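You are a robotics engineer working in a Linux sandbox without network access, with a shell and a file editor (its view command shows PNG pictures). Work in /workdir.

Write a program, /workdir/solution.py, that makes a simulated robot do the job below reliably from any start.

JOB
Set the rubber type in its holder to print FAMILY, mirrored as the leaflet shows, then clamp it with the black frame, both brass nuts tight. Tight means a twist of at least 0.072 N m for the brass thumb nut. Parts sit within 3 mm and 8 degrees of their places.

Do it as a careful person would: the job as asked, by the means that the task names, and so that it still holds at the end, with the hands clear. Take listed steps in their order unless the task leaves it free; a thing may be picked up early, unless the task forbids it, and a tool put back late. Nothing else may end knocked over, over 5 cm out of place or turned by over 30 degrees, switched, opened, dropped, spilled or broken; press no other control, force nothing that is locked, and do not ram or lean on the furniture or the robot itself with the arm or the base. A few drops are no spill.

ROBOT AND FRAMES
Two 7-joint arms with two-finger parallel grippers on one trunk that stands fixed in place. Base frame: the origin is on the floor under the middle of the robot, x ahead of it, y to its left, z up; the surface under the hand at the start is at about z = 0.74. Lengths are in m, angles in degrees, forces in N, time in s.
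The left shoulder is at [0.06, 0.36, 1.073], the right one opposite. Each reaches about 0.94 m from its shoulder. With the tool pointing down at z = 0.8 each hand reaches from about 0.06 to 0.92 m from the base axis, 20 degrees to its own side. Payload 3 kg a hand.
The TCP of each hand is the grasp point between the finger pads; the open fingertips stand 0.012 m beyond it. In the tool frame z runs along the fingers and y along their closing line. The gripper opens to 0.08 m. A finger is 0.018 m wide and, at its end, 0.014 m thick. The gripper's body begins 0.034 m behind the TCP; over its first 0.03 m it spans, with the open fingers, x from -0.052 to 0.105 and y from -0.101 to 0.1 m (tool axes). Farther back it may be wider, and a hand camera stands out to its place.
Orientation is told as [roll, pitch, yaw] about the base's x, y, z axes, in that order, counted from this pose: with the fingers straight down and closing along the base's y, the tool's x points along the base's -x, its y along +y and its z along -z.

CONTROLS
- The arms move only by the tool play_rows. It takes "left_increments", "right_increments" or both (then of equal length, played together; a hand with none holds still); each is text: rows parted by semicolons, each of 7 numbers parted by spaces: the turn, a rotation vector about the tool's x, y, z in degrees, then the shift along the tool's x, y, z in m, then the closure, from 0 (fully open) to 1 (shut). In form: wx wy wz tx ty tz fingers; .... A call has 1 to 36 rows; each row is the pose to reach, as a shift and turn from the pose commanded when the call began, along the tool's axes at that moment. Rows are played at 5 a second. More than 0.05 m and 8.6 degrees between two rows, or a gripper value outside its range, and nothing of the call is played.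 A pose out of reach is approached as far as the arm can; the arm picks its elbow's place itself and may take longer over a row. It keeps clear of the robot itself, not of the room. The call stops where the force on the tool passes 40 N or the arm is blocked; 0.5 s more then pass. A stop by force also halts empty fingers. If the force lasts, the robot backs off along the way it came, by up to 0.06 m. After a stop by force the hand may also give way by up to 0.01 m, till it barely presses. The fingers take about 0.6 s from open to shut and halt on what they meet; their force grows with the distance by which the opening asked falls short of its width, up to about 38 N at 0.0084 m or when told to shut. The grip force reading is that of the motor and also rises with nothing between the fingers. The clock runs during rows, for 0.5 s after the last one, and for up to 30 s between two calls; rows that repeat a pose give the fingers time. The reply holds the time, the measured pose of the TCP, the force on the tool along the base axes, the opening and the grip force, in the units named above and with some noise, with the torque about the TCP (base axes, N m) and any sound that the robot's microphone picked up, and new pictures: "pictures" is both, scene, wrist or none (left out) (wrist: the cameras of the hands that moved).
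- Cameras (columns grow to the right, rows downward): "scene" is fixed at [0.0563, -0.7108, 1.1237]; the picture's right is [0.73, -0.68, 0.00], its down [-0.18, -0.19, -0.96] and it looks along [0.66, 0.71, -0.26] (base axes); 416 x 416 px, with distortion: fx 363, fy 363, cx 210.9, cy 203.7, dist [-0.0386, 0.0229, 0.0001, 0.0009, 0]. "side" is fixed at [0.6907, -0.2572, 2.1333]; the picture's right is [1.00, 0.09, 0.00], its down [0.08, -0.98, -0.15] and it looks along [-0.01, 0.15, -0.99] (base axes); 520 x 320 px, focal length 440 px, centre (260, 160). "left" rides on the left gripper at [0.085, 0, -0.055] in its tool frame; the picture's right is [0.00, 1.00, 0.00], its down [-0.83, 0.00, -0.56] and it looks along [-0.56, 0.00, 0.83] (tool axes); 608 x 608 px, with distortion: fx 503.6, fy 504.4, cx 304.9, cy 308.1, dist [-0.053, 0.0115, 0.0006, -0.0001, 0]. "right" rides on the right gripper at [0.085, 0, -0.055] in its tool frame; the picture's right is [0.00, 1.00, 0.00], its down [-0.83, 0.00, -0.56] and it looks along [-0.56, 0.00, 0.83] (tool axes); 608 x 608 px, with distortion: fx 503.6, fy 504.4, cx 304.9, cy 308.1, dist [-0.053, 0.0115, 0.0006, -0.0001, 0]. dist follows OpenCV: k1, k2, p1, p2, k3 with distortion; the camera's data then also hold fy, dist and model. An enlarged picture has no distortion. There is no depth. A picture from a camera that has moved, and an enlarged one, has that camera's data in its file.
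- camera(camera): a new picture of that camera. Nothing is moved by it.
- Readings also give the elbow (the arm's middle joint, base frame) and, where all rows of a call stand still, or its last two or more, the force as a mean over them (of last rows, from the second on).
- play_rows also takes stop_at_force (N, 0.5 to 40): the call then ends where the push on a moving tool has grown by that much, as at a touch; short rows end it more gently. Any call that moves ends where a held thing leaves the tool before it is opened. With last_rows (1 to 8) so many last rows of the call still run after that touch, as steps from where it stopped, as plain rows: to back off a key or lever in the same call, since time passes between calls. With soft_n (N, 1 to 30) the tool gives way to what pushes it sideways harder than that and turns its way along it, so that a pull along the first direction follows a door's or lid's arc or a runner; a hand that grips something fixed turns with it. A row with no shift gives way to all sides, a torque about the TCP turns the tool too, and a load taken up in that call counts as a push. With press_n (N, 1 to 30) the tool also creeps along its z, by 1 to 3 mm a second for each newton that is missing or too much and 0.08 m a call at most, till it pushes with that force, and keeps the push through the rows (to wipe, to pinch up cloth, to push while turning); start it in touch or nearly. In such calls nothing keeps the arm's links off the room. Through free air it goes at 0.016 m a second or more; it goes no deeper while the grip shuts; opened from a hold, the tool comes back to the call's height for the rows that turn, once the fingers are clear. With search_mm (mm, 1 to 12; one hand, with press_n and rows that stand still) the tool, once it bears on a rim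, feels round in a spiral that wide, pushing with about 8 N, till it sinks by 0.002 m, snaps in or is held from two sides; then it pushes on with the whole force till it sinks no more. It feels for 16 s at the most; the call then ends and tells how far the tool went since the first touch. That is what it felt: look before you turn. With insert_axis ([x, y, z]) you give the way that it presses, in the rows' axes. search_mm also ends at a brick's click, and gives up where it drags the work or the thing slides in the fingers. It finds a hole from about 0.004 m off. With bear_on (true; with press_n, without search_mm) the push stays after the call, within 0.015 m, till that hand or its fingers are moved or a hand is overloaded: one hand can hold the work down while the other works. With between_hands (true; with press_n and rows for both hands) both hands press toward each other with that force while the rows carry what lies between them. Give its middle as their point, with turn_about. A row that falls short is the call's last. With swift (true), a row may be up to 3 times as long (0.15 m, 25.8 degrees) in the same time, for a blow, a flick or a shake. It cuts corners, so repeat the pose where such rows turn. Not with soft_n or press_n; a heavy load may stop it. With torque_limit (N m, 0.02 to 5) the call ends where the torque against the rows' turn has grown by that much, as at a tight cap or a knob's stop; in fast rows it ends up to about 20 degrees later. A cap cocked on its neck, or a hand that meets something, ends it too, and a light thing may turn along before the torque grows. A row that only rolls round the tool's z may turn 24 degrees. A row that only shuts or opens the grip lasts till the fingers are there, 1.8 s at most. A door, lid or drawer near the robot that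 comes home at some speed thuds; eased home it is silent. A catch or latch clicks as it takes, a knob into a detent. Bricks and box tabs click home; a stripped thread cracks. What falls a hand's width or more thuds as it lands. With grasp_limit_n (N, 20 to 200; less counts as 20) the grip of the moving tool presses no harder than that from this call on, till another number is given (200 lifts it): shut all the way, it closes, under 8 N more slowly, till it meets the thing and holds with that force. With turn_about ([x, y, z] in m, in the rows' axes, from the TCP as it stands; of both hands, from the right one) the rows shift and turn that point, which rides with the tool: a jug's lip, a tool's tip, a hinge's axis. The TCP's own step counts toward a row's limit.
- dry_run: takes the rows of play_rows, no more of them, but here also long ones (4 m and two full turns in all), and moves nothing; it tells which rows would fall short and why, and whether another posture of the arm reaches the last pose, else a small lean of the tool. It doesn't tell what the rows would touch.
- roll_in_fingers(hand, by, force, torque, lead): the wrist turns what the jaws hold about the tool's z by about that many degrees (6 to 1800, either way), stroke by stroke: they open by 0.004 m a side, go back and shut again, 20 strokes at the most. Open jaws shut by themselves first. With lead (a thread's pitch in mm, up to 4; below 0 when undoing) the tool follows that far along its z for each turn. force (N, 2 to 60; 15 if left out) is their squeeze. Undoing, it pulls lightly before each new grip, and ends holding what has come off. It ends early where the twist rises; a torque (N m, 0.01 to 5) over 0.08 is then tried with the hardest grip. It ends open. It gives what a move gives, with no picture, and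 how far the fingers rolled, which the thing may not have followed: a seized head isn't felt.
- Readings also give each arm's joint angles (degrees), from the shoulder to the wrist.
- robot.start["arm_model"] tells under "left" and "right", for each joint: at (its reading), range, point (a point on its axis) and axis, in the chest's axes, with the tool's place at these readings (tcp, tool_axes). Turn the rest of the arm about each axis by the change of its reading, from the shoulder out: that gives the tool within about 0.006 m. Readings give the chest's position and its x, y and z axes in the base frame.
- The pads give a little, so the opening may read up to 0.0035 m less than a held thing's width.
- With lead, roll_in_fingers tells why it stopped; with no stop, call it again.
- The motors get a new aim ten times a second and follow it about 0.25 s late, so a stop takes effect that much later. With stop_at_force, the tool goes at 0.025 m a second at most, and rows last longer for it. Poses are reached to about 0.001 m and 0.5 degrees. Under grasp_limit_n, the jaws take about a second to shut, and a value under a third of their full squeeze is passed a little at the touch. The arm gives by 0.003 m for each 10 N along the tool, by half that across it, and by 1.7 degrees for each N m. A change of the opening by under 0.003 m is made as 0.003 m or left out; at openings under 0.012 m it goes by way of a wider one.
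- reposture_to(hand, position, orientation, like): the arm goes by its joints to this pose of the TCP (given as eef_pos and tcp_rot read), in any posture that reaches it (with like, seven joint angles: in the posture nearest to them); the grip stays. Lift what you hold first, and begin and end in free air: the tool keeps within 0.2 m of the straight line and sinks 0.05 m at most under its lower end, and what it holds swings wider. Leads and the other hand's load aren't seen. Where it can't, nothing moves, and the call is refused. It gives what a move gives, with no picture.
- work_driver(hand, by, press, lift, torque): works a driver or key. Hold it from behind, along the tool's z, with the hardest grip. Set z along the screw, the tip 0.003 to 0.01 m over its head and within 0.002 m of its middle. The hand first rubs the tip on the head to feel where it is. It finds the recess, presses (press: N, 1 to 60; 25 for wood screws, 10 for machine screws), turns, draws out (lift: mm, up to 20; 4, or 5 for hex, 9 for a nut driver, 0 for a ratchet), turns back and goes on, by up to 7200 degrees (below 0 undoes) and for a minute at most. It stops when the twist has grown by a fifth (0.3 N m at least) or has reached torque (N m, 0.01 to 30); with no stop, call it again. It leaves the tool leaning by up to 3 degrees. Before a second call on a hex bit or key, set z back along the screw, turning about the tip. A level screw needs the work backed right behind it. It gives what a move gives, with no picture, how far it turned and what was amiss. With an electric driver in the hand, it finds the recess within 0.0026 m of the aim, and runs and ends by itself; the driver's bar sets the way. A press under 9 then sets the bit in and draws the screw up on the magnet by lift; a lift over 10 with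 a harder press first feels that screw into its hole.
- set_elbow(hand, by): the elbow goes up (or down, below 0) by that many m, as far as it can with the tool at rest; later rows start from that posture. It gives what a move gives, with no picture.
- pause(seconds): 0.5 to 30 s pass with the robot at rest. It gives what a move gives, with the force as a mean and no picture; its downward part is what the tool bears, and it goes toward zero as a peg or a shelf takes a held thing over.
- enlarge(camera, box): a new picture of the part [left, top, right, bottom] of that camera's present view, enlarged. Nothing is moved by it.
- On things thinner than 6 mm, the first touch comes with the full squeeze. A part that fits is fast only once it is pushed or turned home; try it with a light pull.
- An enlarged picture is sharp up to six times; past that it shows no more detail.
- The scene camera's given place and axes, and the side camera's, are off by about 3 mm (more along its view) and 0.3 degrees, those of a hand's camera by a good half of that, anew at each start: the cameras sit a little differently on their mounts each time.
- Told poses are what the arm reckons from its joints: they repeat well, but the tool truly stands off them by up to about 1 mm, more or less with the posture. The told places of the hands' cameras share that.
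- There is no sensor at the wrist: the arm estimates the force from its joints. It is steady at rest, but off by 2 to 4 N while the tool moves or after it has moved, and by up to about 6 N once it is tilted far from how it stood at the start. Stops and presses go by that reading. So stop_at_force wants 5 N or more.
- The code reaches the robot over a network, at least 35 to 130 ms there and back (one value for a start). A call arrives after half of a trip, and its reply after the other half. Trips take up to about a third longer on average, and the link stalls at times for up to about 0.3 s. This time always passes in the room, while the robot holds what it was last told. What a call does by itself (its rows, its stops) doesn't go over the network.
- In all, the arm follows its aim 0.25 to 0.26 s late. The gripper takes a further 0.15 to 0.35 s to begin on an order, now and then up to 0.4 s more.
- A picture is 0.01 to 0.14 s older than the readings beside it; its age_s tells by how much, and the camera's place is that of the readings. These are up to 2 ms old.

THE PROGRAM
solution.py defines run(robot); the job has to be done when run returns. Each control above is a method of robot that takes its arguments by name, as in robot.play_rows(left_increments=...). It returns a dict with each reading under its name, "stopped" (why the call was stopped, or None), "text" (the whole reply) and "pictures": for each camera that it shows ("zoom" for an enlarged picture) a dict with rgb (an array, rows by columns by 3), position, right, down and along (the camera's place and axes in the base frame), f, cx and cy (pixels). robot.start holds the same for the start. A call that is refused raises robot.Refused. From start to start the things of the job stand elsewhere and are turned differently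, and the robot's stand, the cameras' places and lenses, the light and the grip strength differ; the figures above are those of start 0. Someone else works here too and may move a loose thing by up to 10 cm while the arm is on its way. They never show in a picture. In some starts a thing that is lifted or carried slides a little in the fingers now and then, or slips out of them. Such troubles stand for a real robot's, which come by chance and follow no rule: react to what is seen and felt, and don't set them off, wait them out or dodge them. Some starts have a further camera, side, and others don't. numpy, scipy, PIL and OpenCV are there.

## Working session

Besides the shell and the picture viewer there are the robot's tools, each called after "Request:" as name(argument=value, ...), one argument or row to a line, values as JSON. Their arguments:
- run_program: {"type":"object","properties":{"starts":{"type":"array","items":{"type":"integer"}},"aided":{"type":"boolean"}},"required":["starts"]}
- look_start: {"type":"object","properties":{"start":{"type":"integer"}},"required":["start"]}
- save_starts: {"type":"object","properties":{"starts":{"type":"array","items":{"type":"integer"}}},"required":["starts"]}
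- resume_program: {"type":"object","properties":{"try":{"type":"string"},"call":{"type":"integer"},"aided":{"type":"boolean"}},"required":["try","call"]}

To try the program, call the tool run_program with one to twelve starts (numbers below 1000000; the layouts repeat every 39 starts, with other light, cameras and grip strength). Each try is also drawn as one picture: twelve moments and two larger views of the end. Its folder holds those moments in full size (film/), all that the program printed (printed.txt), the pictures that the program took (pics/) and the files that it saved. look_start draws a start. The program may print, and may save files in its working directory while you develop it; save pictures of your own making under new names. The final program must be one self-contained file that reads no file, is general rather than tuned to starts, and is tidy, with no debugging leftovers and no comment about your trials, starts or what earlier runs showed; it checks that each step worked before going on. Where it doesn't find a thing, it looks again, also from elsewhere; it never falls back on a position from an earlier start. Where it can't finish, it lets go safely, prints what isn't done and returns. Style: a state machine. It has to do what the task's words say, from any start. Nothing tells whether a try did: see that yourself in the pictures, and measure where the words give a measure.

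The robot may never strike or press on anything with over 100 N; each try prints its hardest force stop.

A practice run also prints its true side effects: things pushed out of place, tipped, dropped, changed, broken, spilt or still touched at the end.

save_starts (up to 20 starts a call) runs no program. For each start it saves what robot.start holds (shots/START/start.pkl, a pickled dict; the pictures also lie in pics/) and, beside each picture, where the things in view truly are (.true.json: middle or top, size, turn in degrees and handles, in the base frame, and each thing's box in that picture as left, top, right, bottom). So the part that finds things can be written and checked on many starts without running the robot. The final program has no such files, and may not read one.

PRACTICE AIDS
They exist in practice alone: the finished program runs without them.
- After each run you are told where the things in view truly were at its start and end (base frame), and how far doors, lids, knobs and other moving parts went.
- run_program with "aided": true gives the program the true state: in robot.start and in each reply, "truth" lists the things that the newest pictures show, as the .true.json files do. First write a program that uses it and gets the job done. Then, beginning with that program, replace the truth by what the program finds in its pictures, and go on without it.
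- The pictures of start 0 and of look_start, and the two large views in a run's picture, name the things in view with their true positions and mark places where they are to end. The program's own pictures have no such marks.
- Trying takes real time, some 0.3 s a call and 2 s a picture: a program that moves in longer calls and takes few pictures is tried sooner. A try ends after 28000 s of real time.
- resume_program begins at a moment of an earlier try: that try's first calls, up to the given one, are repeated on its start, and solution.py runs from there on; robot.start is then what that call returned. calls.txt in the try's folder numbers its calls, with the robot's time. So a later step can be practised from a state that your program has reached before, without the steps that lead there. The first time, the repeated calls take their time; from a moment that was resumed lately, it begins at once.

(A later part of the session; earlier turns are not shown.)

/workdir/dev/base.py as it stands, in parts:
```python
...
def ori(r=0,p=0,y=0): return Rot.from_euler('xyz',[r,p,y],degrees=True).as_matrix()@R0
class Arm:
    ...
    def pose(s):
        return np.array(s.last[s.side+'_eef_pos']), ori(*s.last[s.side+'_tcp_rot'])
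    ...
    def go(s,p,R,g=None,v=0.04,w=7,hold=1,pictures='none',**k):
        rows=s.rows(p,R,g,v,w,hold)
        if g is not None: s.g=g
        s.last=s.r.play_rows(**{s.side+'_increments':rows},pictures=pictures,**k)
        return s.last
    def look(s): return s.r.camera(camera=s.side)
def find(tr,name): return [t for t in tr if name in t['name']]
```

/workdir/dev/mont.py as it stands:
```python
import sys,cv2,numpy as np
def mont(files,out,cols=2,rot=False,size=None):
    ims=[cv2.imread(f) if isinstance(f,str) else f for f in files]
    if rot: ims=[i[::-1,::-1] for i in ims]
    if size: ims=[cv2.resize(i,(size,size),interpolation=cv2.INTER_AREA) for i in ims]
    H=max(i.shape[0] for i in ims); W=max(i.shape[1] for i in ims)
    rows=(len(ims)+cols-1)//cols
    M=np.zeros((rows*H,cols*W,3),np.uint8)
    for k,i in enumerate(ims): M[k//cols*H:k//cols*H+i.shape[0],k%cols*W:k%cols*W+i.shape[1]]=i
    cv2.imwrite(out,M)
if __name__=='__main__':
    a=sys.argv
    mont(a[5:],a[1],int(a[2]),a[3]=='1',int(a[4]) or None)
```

View /tmp/a.png

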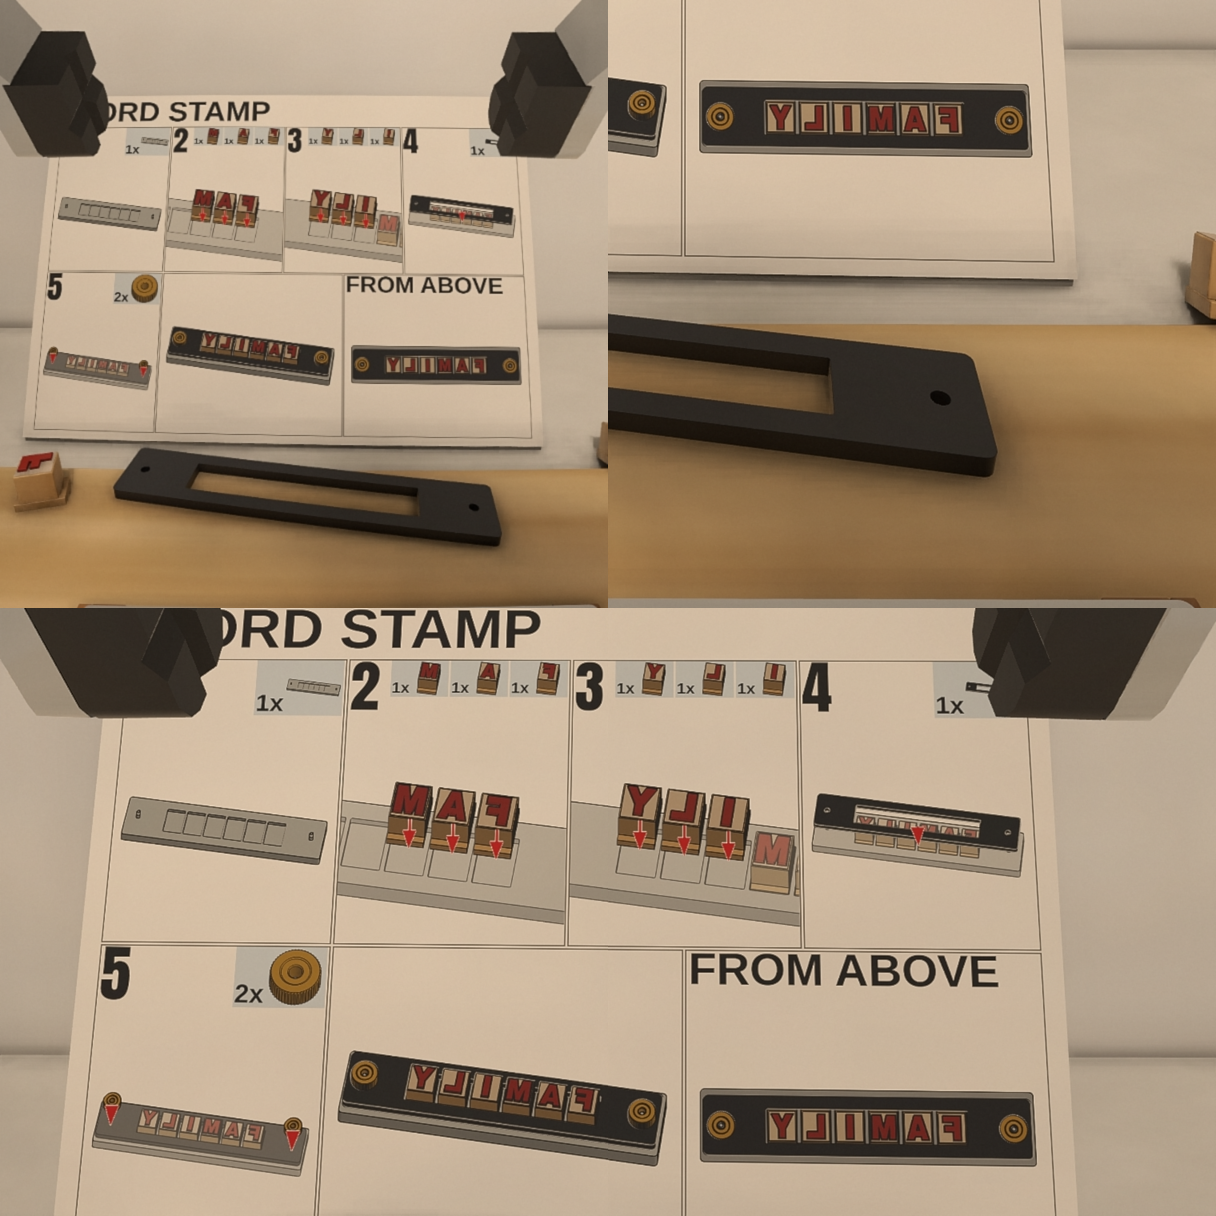

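```bash
cd /workdir/runs/004_start0/pics; python3 /workdir/dev/mont.py /tmp/a.png 2 1 0 008_right.png 011_right.png 013_right.png 015_right.png;  python3 /workdir/dev/mont.py /tmp/b.png 2 1 0 018_right.png 020_right.png 022_left.png 025_left.png
```

```text
(no output)
```

View /tmp/a.png

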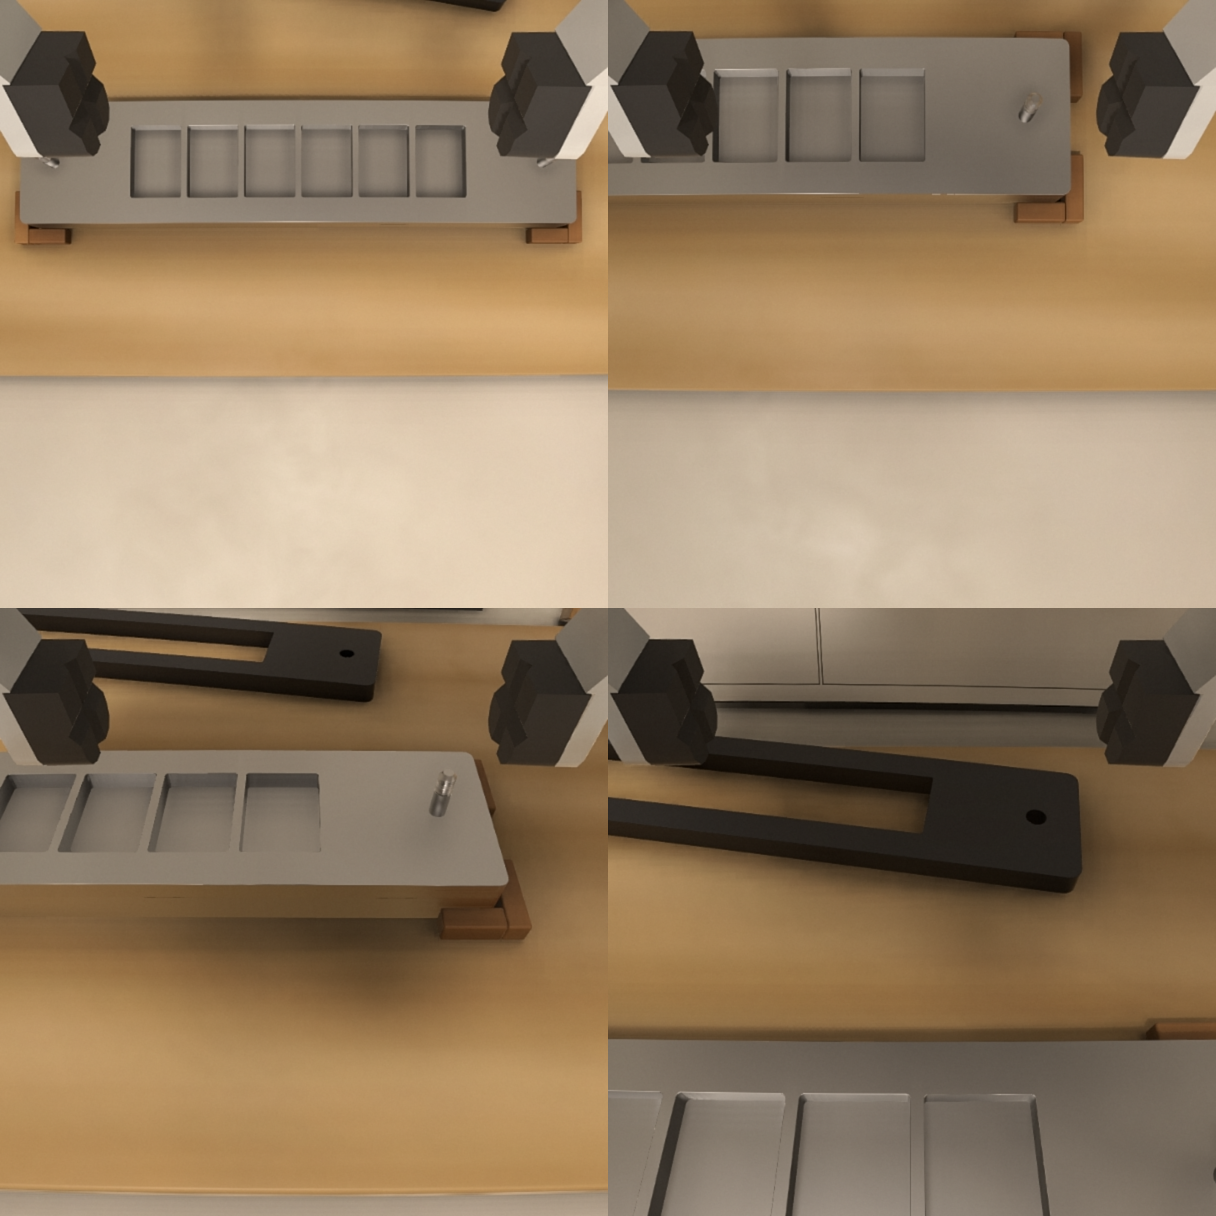

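View /tmp/b.png

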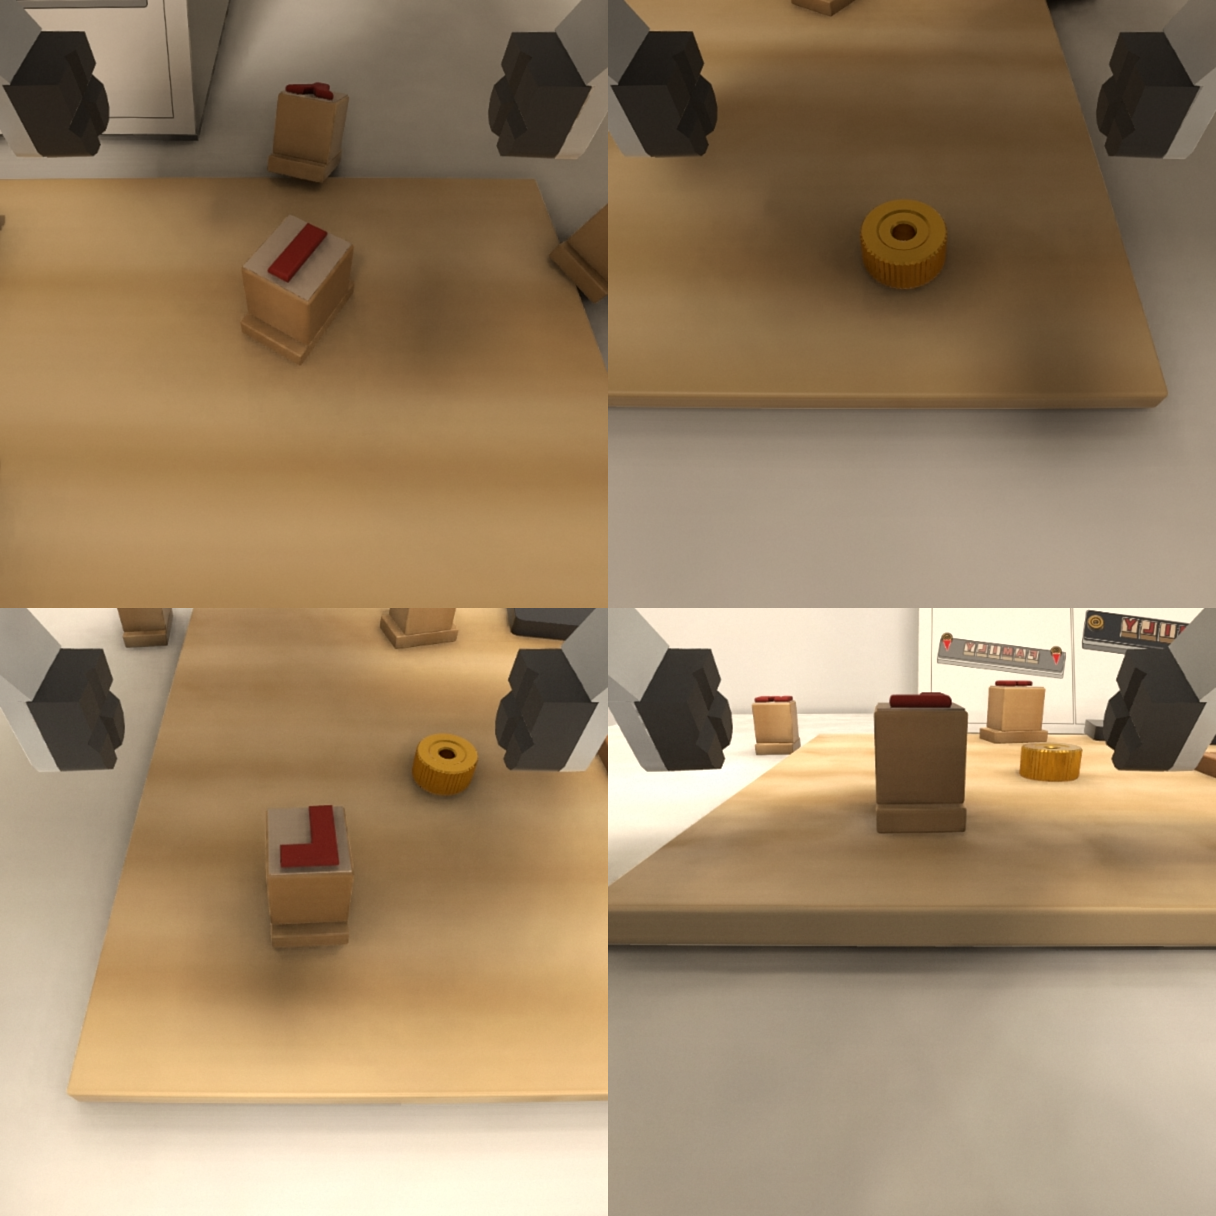

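```bash
cd /workdir; python3 dev/mont.py /tmp/a.png 7 1 200 $(for i in $(seq 0 38); do echo shots/$i/pics/000_left.png; done); python3 dev/mont.py /tmp/b.png 7 1 200 $(for i in $(seq 0 38); do echo shots/$i/pics/000_right.png; done); pip list 2>/dev/null; which gcc g++ cc
```

```text
which: no gcc in (/usr/local/sbin:/usr/local/bin:/usr/sbin:/usr/bin:/sbin:/bin)
which: no g++ in (/usr/local/sbin:/usr/local/bin:/usr/sbin:/usr/bin:/sbin:/bin)
which: no cc in (/usr/local/sbin:/usr/local/bin:/usr/sbin:/usr/bin:/sbin:/bin)
```

View /tmp/a.png

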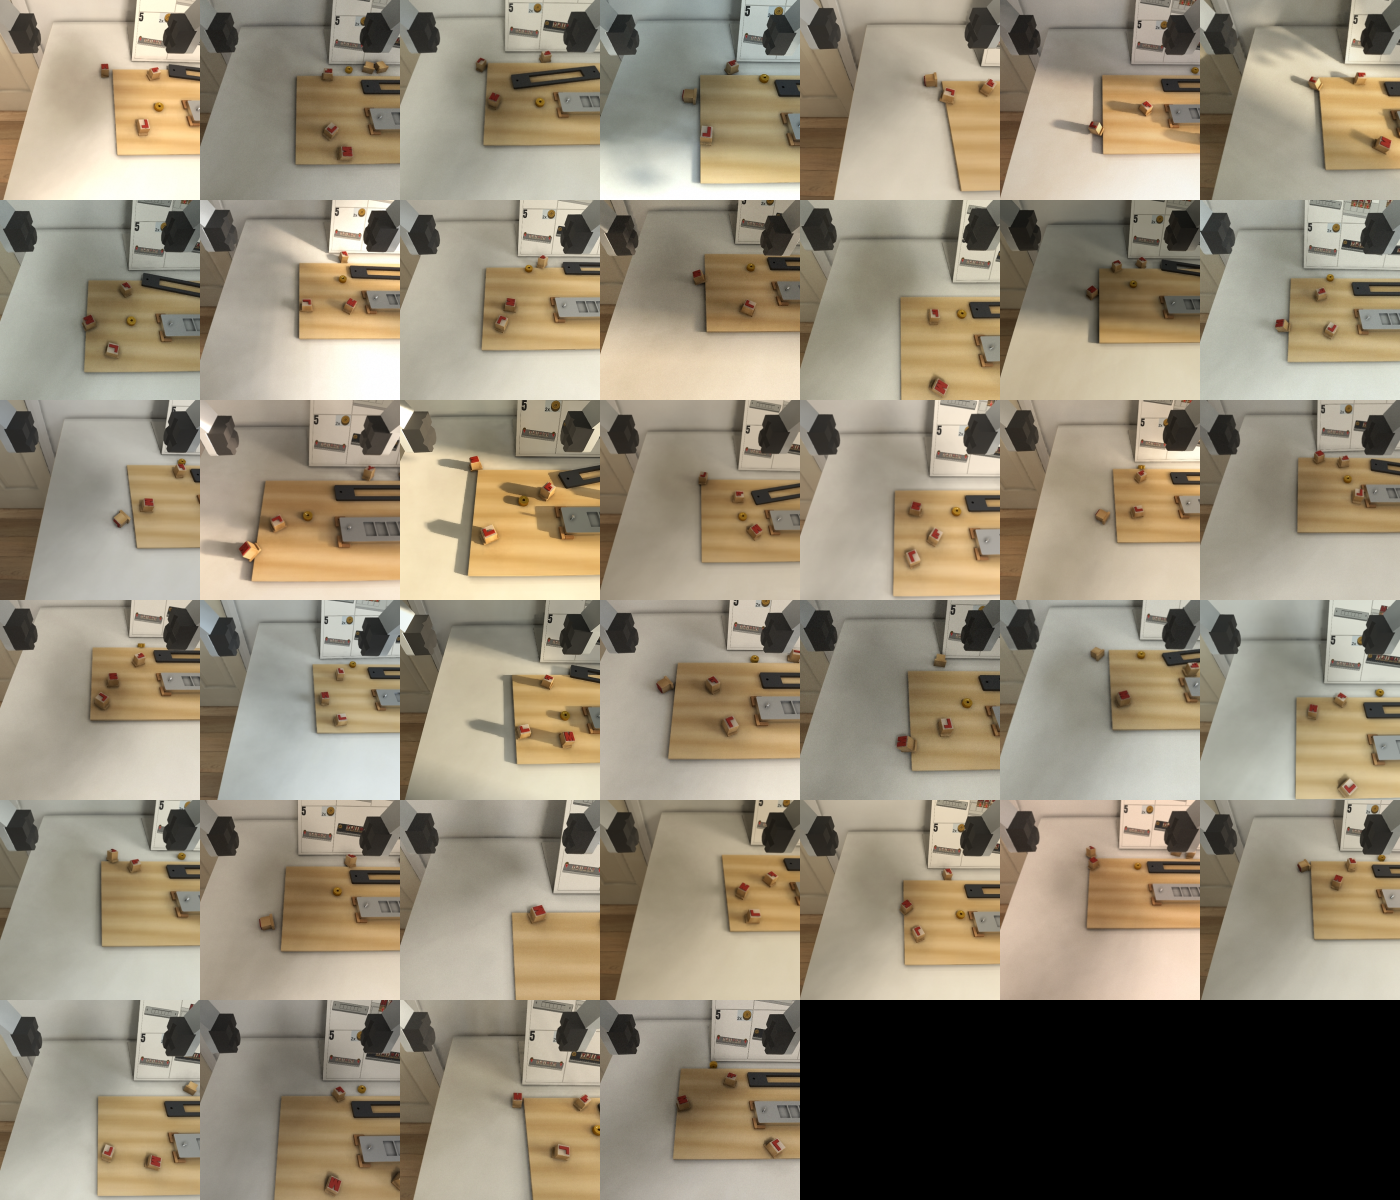

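View /tmp/b.png

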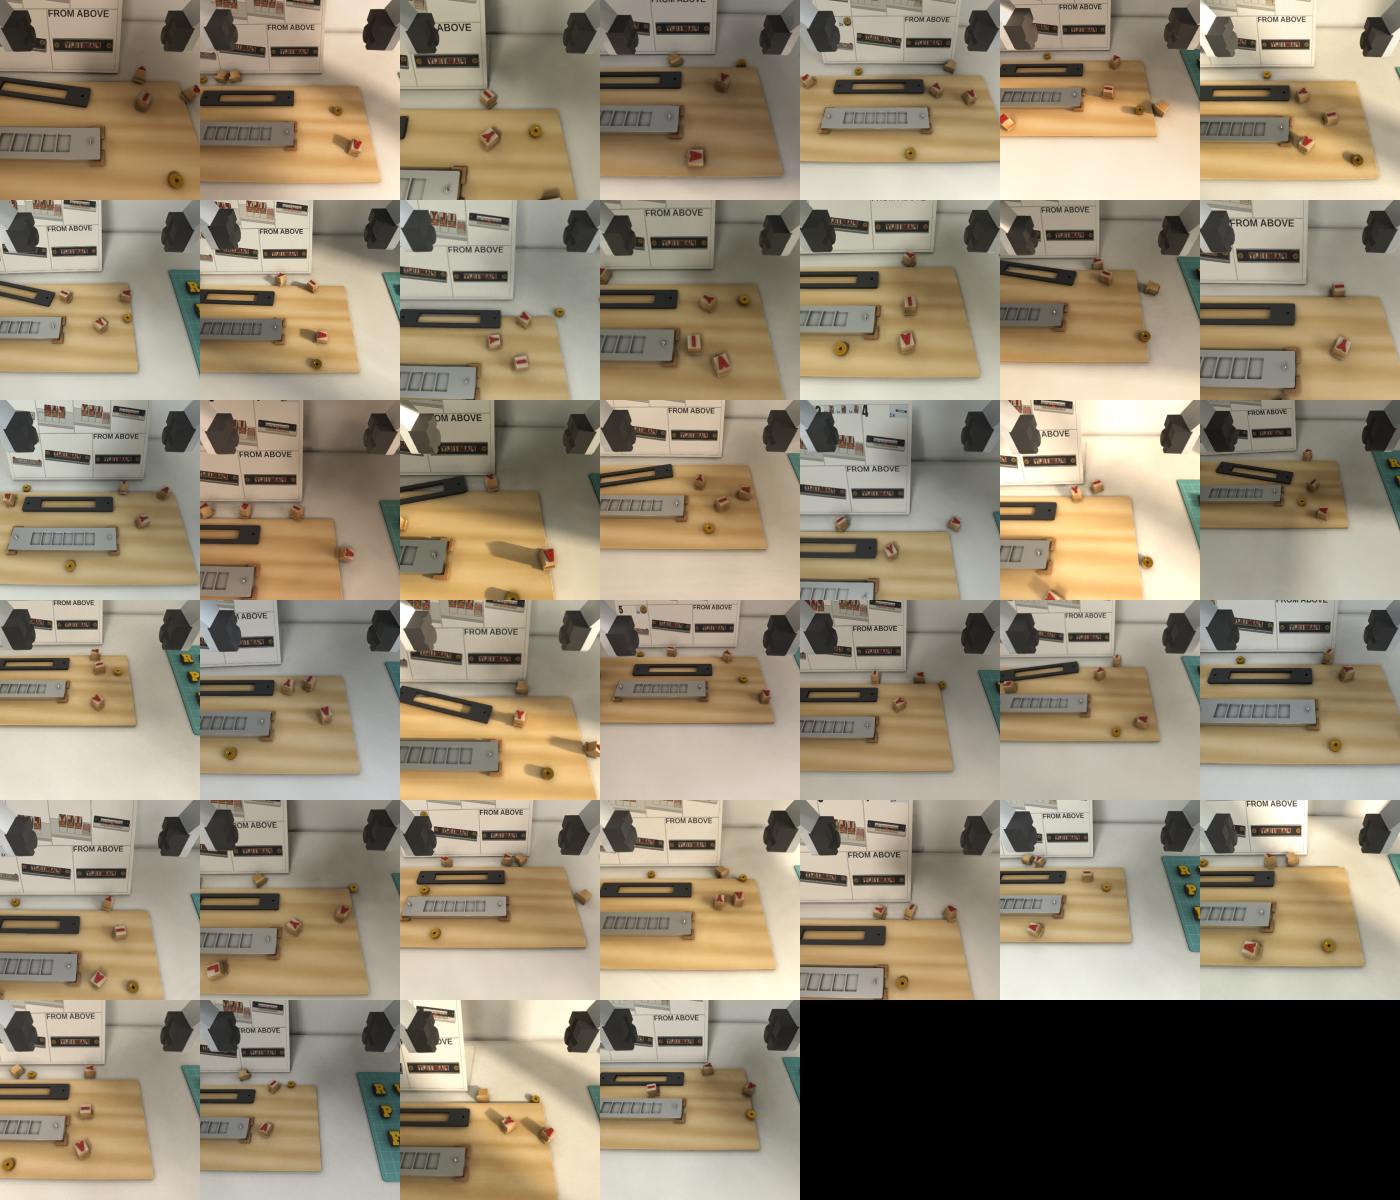

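```bash
cd /workdir; cat >> dev/base.py <<'E'
CAMT=np.array([0.085,0,-0.055]); ALONG=np.array([-0.5624,0,0.8269])
def campose(a):
    p,R=a.pose(); return p+R@CAMT, R@np.array([0,1,0.]), R@np.array([-.8269,0,-.5624]), R@ALONG
def view(a,P,yaw,pitch,D,roll=0,**k):
    R=ori(roll,pitch,yaw); p=np.array(P)-D*(R@ALONG)-R@CAMT
    p0,R0_=a.pose()
    if Rot.from_matrix(R0_.T@R).magnitude()>2.6:
        a.go((p+p0)/2+[0,0,0.03],ori(0,0,0))
    return a.go(p,R,hold=2,**k)
def zoom(a,P,size):
    c,r,d,l=campose(a); q=np.array(P)-c; z=q@l
    u=304.9+503.6*(q@r)/z; v=308+503.6*(q@d)/z; h=max(503.6*size/z/2,51)
    h=min(h,303); u=min(max(u,h),608-h); v=min(max(v,h),608-h)
    res=a.r.enlarge(camera=a.side,box=[int(u-h),int(v-h),int(u-h)+int(2*h),int(v-h)+int(2*h)])
    z=res['pictures']['zoom']; z['tcp']=a.pose(); z['side']=a.side
    return z
def full(a):
    z=a.look()['pictures'][a.side]; z['tcp']=a.pose(); z['side']=a.side; return z
E
cat dev/base.py > solution.py; cat >> solution.py <<'E'
def run(robot):
    tr=robot.start['truth']
    L=Arm(robot,'left'); R=Arm(robot,'right')
    log={}
    def add(k,z): log.setdefault(k,[]).append(z)
    H=np.array(find(tr,'holder')[0]['centre'])
    # hand seen by the other hand
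    L.go([0.5,0.25,1.0],ori(0,0,0))
    for k,(yaw,g) in enumerate([(0,0),(0,1),(-90,0),(-90,0.7),(-180,0.7)]):
        L.go([0.5,0.12,1.0],ori(0,0,yaw),g=g,hold=5)
        if k==0: view(R,[0.5,0.12,1.03],90,-50,0.36)
        z=full(R); z['other']=L.pose(); z['open']=L.last['left_opening']; add('hand',z)
        z=zoom(R,[0.5,0.12,1.02],0.11); z['other']=L.pose(); z['open']=L.last['left_opening']; add('hand',z)
    L.go([0.5,0.25,1.0],ori(0,0,-90),g=0)
    L.go([0.45,0.45,1.0],ori(0,0,0),g=0)
    R.go([0.55,-0.2,1.0],ori(0,0,0))
    for yaw,pitch in [(0,34),(0,0),(90,0),(90,34),(180,20),(-70,10),(0,-20)]:
        r=view(R,H,yaw,pitch,0.26); print(yaw,pitch,r['stopped'],r['right_eef_pos'],r['right_tcp_rot'],r['right_joint angles'])
        add('holder',full(R))
        for dy in (-0.09,0,0.09): add('holder',zoom(R,H+[0,dy,0],0.1))
    for pitch in (-25,34):
        view(R,H+[0,-0.113,0.01],0,pitch,0.16); add('stud',zoom(R,H+[0,-0.113,0.008],0.035))
    F=np.array(find(tr,'frame')[0]['centre'])
    for yaw,pitch in [(0,25),(0,-10),(60,0)]:
        view(R,F,yaw,pitch,0.24)
        add('frame',full(R))
        for dy in (-0.09,0.09): add('frame',zoom(R,F+[0,dy,0],0.1))
    R.go([0.55,-0.2,1.0],ori(0,0,0))
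    view(R,[0.93,H[1],0.87],0,-30,0.5); add('leaf',full(R))
    view(R,[0.93,H[1]-0.2,0.87],70,-30,0.4); add('leaf',full(R))
    for name in ['type a','type i','type y','nut','type f','type m','type l']:
        t=find(tr,name)[-1]; P=np.array(t['centre']); a=R if P[1]<H[1] else L; s=1 if a is R else -1
        if a is L and name=='type f': R.go([0.5,-0.4,1.0],ori(0,0,0))
        for yaw,pitch in [(0,30),(0,-20),(70*s,-10),(-50*s,0)]:
            view(a,P,yaw,pitch,0.19); add(name,zoom(a,P,0.055))
    pickle.dump((log,tr),open('log.pkl','wb'))
E
grep -A12 '== 11 ' tab.txt
```

```text
== 11 [0.5879, 0.243, 1.0715] [0.5545, -0.246, 0.9913] [0.0, 0.0, 0.0] [-0.1, -0.1, 0.3] ['scene', 'right', 'left', 'side'] [0.0002, 0.0001, 1.073]
    rubber type f [0.697, 0.158, 0.765] [0.022, 0.032, 0.031] -92.0 0 [0.749, 0.78]
    rubber type a [0.57, -0.257, 0.765] [0.022, 0.032, 0.031] 102.0 0 [0.749, 0.78]
    rubber type m [0.539, 0.165, 0.765] [0.022, 0.032, 0.031] 148.0 0 [0.749, 0.78]
    rubber type i [0.645, -0.265, 0.765] [0.022, 0.032, 0.031] -85.0 0 [0.749, 0.78]
    rubber type l [0.548, 0.006, 0.765] [0.022, 0.032, 0.031] 40.0 0 [0.749, 0.78]
    rubber type y [0.787, -0.269, 0.756] [0.022, 0.032, 0.031] 139.0 0 [0.74, 0.771]
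    black clamp frame [0.72, -0.07, 0.753] [0.252, 0.046, 0.008] -90.0 0 [0.749, 0.757]
    brass thumb nut [0.707, 0.084, 0.754] [0.022, 0.022, 0.011] 124.0 0 [0.749, 0.76]
    brass thumb nut [0.559, -0.143, 0.754] [0.022, 0.022, 0.011] 135.0 0 [0.749, 0.76]
    metal type holder [0.615, -0.07, 0.764] [0.256, 0.056, 0.031] -90.0 0 [0.749, 0.78]
    rubber type board [0.64, -0.07, 0.748] [0.62, 0.25, 0.016] -90.0 0 [0.74, 0.756]
    foam sticker f [0.59, -0.573, 0.754] [0.029, 0.04, 0.007] -90.0 0 [0.751, 0.758]
```

Request:
run_program(
  starts=[11],
  aided=true,
)

```text
start 11: the program ran to its end; ended at 119 s after 138 calls; force stops 1, the hardest at 41 N; side effects: none; picture: runs/005_start11/film.png
truly, at the start (base frame, m): rubber type f middle [0.697, 0.158, 0.765], turned -92.0 degrees; rubber type a middle [0.57, -0.257, 0.765], turned 102.0 degrees; rubber type m middle [0.539, 0.165, 0.765], turned 148.0 degrees; rubber type i middle [0.645, -0.265, 0.765], turned -85.0 degrees; rubber type l middle [0.548, 0.006, 0.765], turned 40.0 degrees; rubber type y middle [0.787, -0.269, 0.756], turned 139.0 degrees; black clamp frame middle [0.72, -0.07, 0.753], turned -90.0 degrees; brass thumb nut middle [0.707, 0.084, 0.754], turned 124.0 degrees; brass thumb nut middle [0.559, -0.143, 0.754], turned 135.0 degrees; metal type holder middle [0.615, -0.07, 0.764], turned -90.0 degrees; rubber type board middle [0.64, -0.07, 0.748], turned -90.0 degrees; foam sticker f middle [0.59, -0.573, 0.754], turned -90.0 degrees; word stamp leaflet middle [0.918, -0.124, 0.873], turned -89.0 degrees; foam sticker p middle [0.668, -0.573, 0.754], turned -90.0 degrees; foam sticker r middle [0.746, -0.573, 0.754], turned -90.0 degrees
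truly, at the end (base frame, m): rubber type f middle [0.697, 0.158, 0.765], turned -92.0 degrees; rubber type a middle [0.57, -0.257, 0.765], turned 102.0 degrees; rubber type m middle [0.539, 0.165, 0.765], turned 148.0 degrees; rubber type i middle [0.645, -0.265, 0.765], turned -85.0 degrees; rubber type l middle [0.548, 0.006, 0.765], turned 40.0 degrees; rubber type y middle [0.787, -0.269, 0.756], turned 139.0 degrees; black clamp frame middle [0.72, -0.07, 0.753], turned -90.0 degrees; brass thumb nut middle [0.707, 0.084, 0.754], turned 124.0 degrees; brass thumb nut middle [0.559, -0.143, 0.754], turned 135.0 degrees; metal type holder middle [0.615, -0.07, 0.764], turned -90.0 degrees; rubber type board middle [0.64, -0.07, 0.748], turned -90.0 degrees; word stamp leaflet middle [0.918, -0.124, 0.873], turned -89.0 degrees
0 34 None [0.6535, -0.0702, 0.9308] [0.0, 34.1, -0.2] [15.9, 53.1, 10.8, 57.0, 5.3, 101.6, 24.7]
0 0 None [0.5538, -0.0702, 0.9242] [0.2, 0.2, 0.1] [20.8, 15.5, 9.7, 121.7, -3.3, 43.1, 32.4]
90 0 None [0.6156, -0.1312, 0.9246] [-0.2, 0.1, 90.1] [4.3, 20.4, 18.9, 115.4, -9.4, 45.5, -61.4]
90 34 None [0.6152, -0.0307, 0.9309] [0.2, 33.8, 90.3] [28.9, 39.1, 12.4, 82.6, -33.0, 84.5, -39.2]
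180 20 None [0.6176, -0.0703, 0.9354] [0.2, 20.1, 179.9] [2.1, 19.9, 26.0, 120.5, -38.7, 28.3, -122.2]
-70 10 None [0.6045, -0.0426, 0.9324] [1.1, 11.1, -82.4] [-38.0, 90.1, 95.7, 106.8, -84.1, 85.2, -208.6]
0 -20 None [0.602, -0.0423, 0.9316] [1.4, 10.7, -81.4] [-36.7, 98.9, 101.1, 107.2, -91.3, 93.1, -209.0]
```

```bash
cd /workdir; grep -v 'play_rows$\|camera$\|enlarge$' runs/005_start11/calls.txt; cat > /tmp/v.py <<'E'
import pickle,sys; sys.path.insert(0,'/workdir/dev')
from mont import mont
log,tr=pickle.load(open('/workdir/runs/005_start11/log.pkl','rb'))
b=lambda z:z['rgb'][::-1,::-1,::-1].copy()
mont([b(z) for z in log['hand']],'/tmp/a.png',4,size=400)
mont([b(z) for k in ['type a','type i','type y','nut','type f','type m','type l'] for z in log[k]]+[b(z) for k in ['stud','leaf'] for z in log[k]]+[b(z) for z in log['frame'][:4]],'/tmp/b.png',6,size=230)
E
python3 /tmp/v.py
```

```text
(no output)
```

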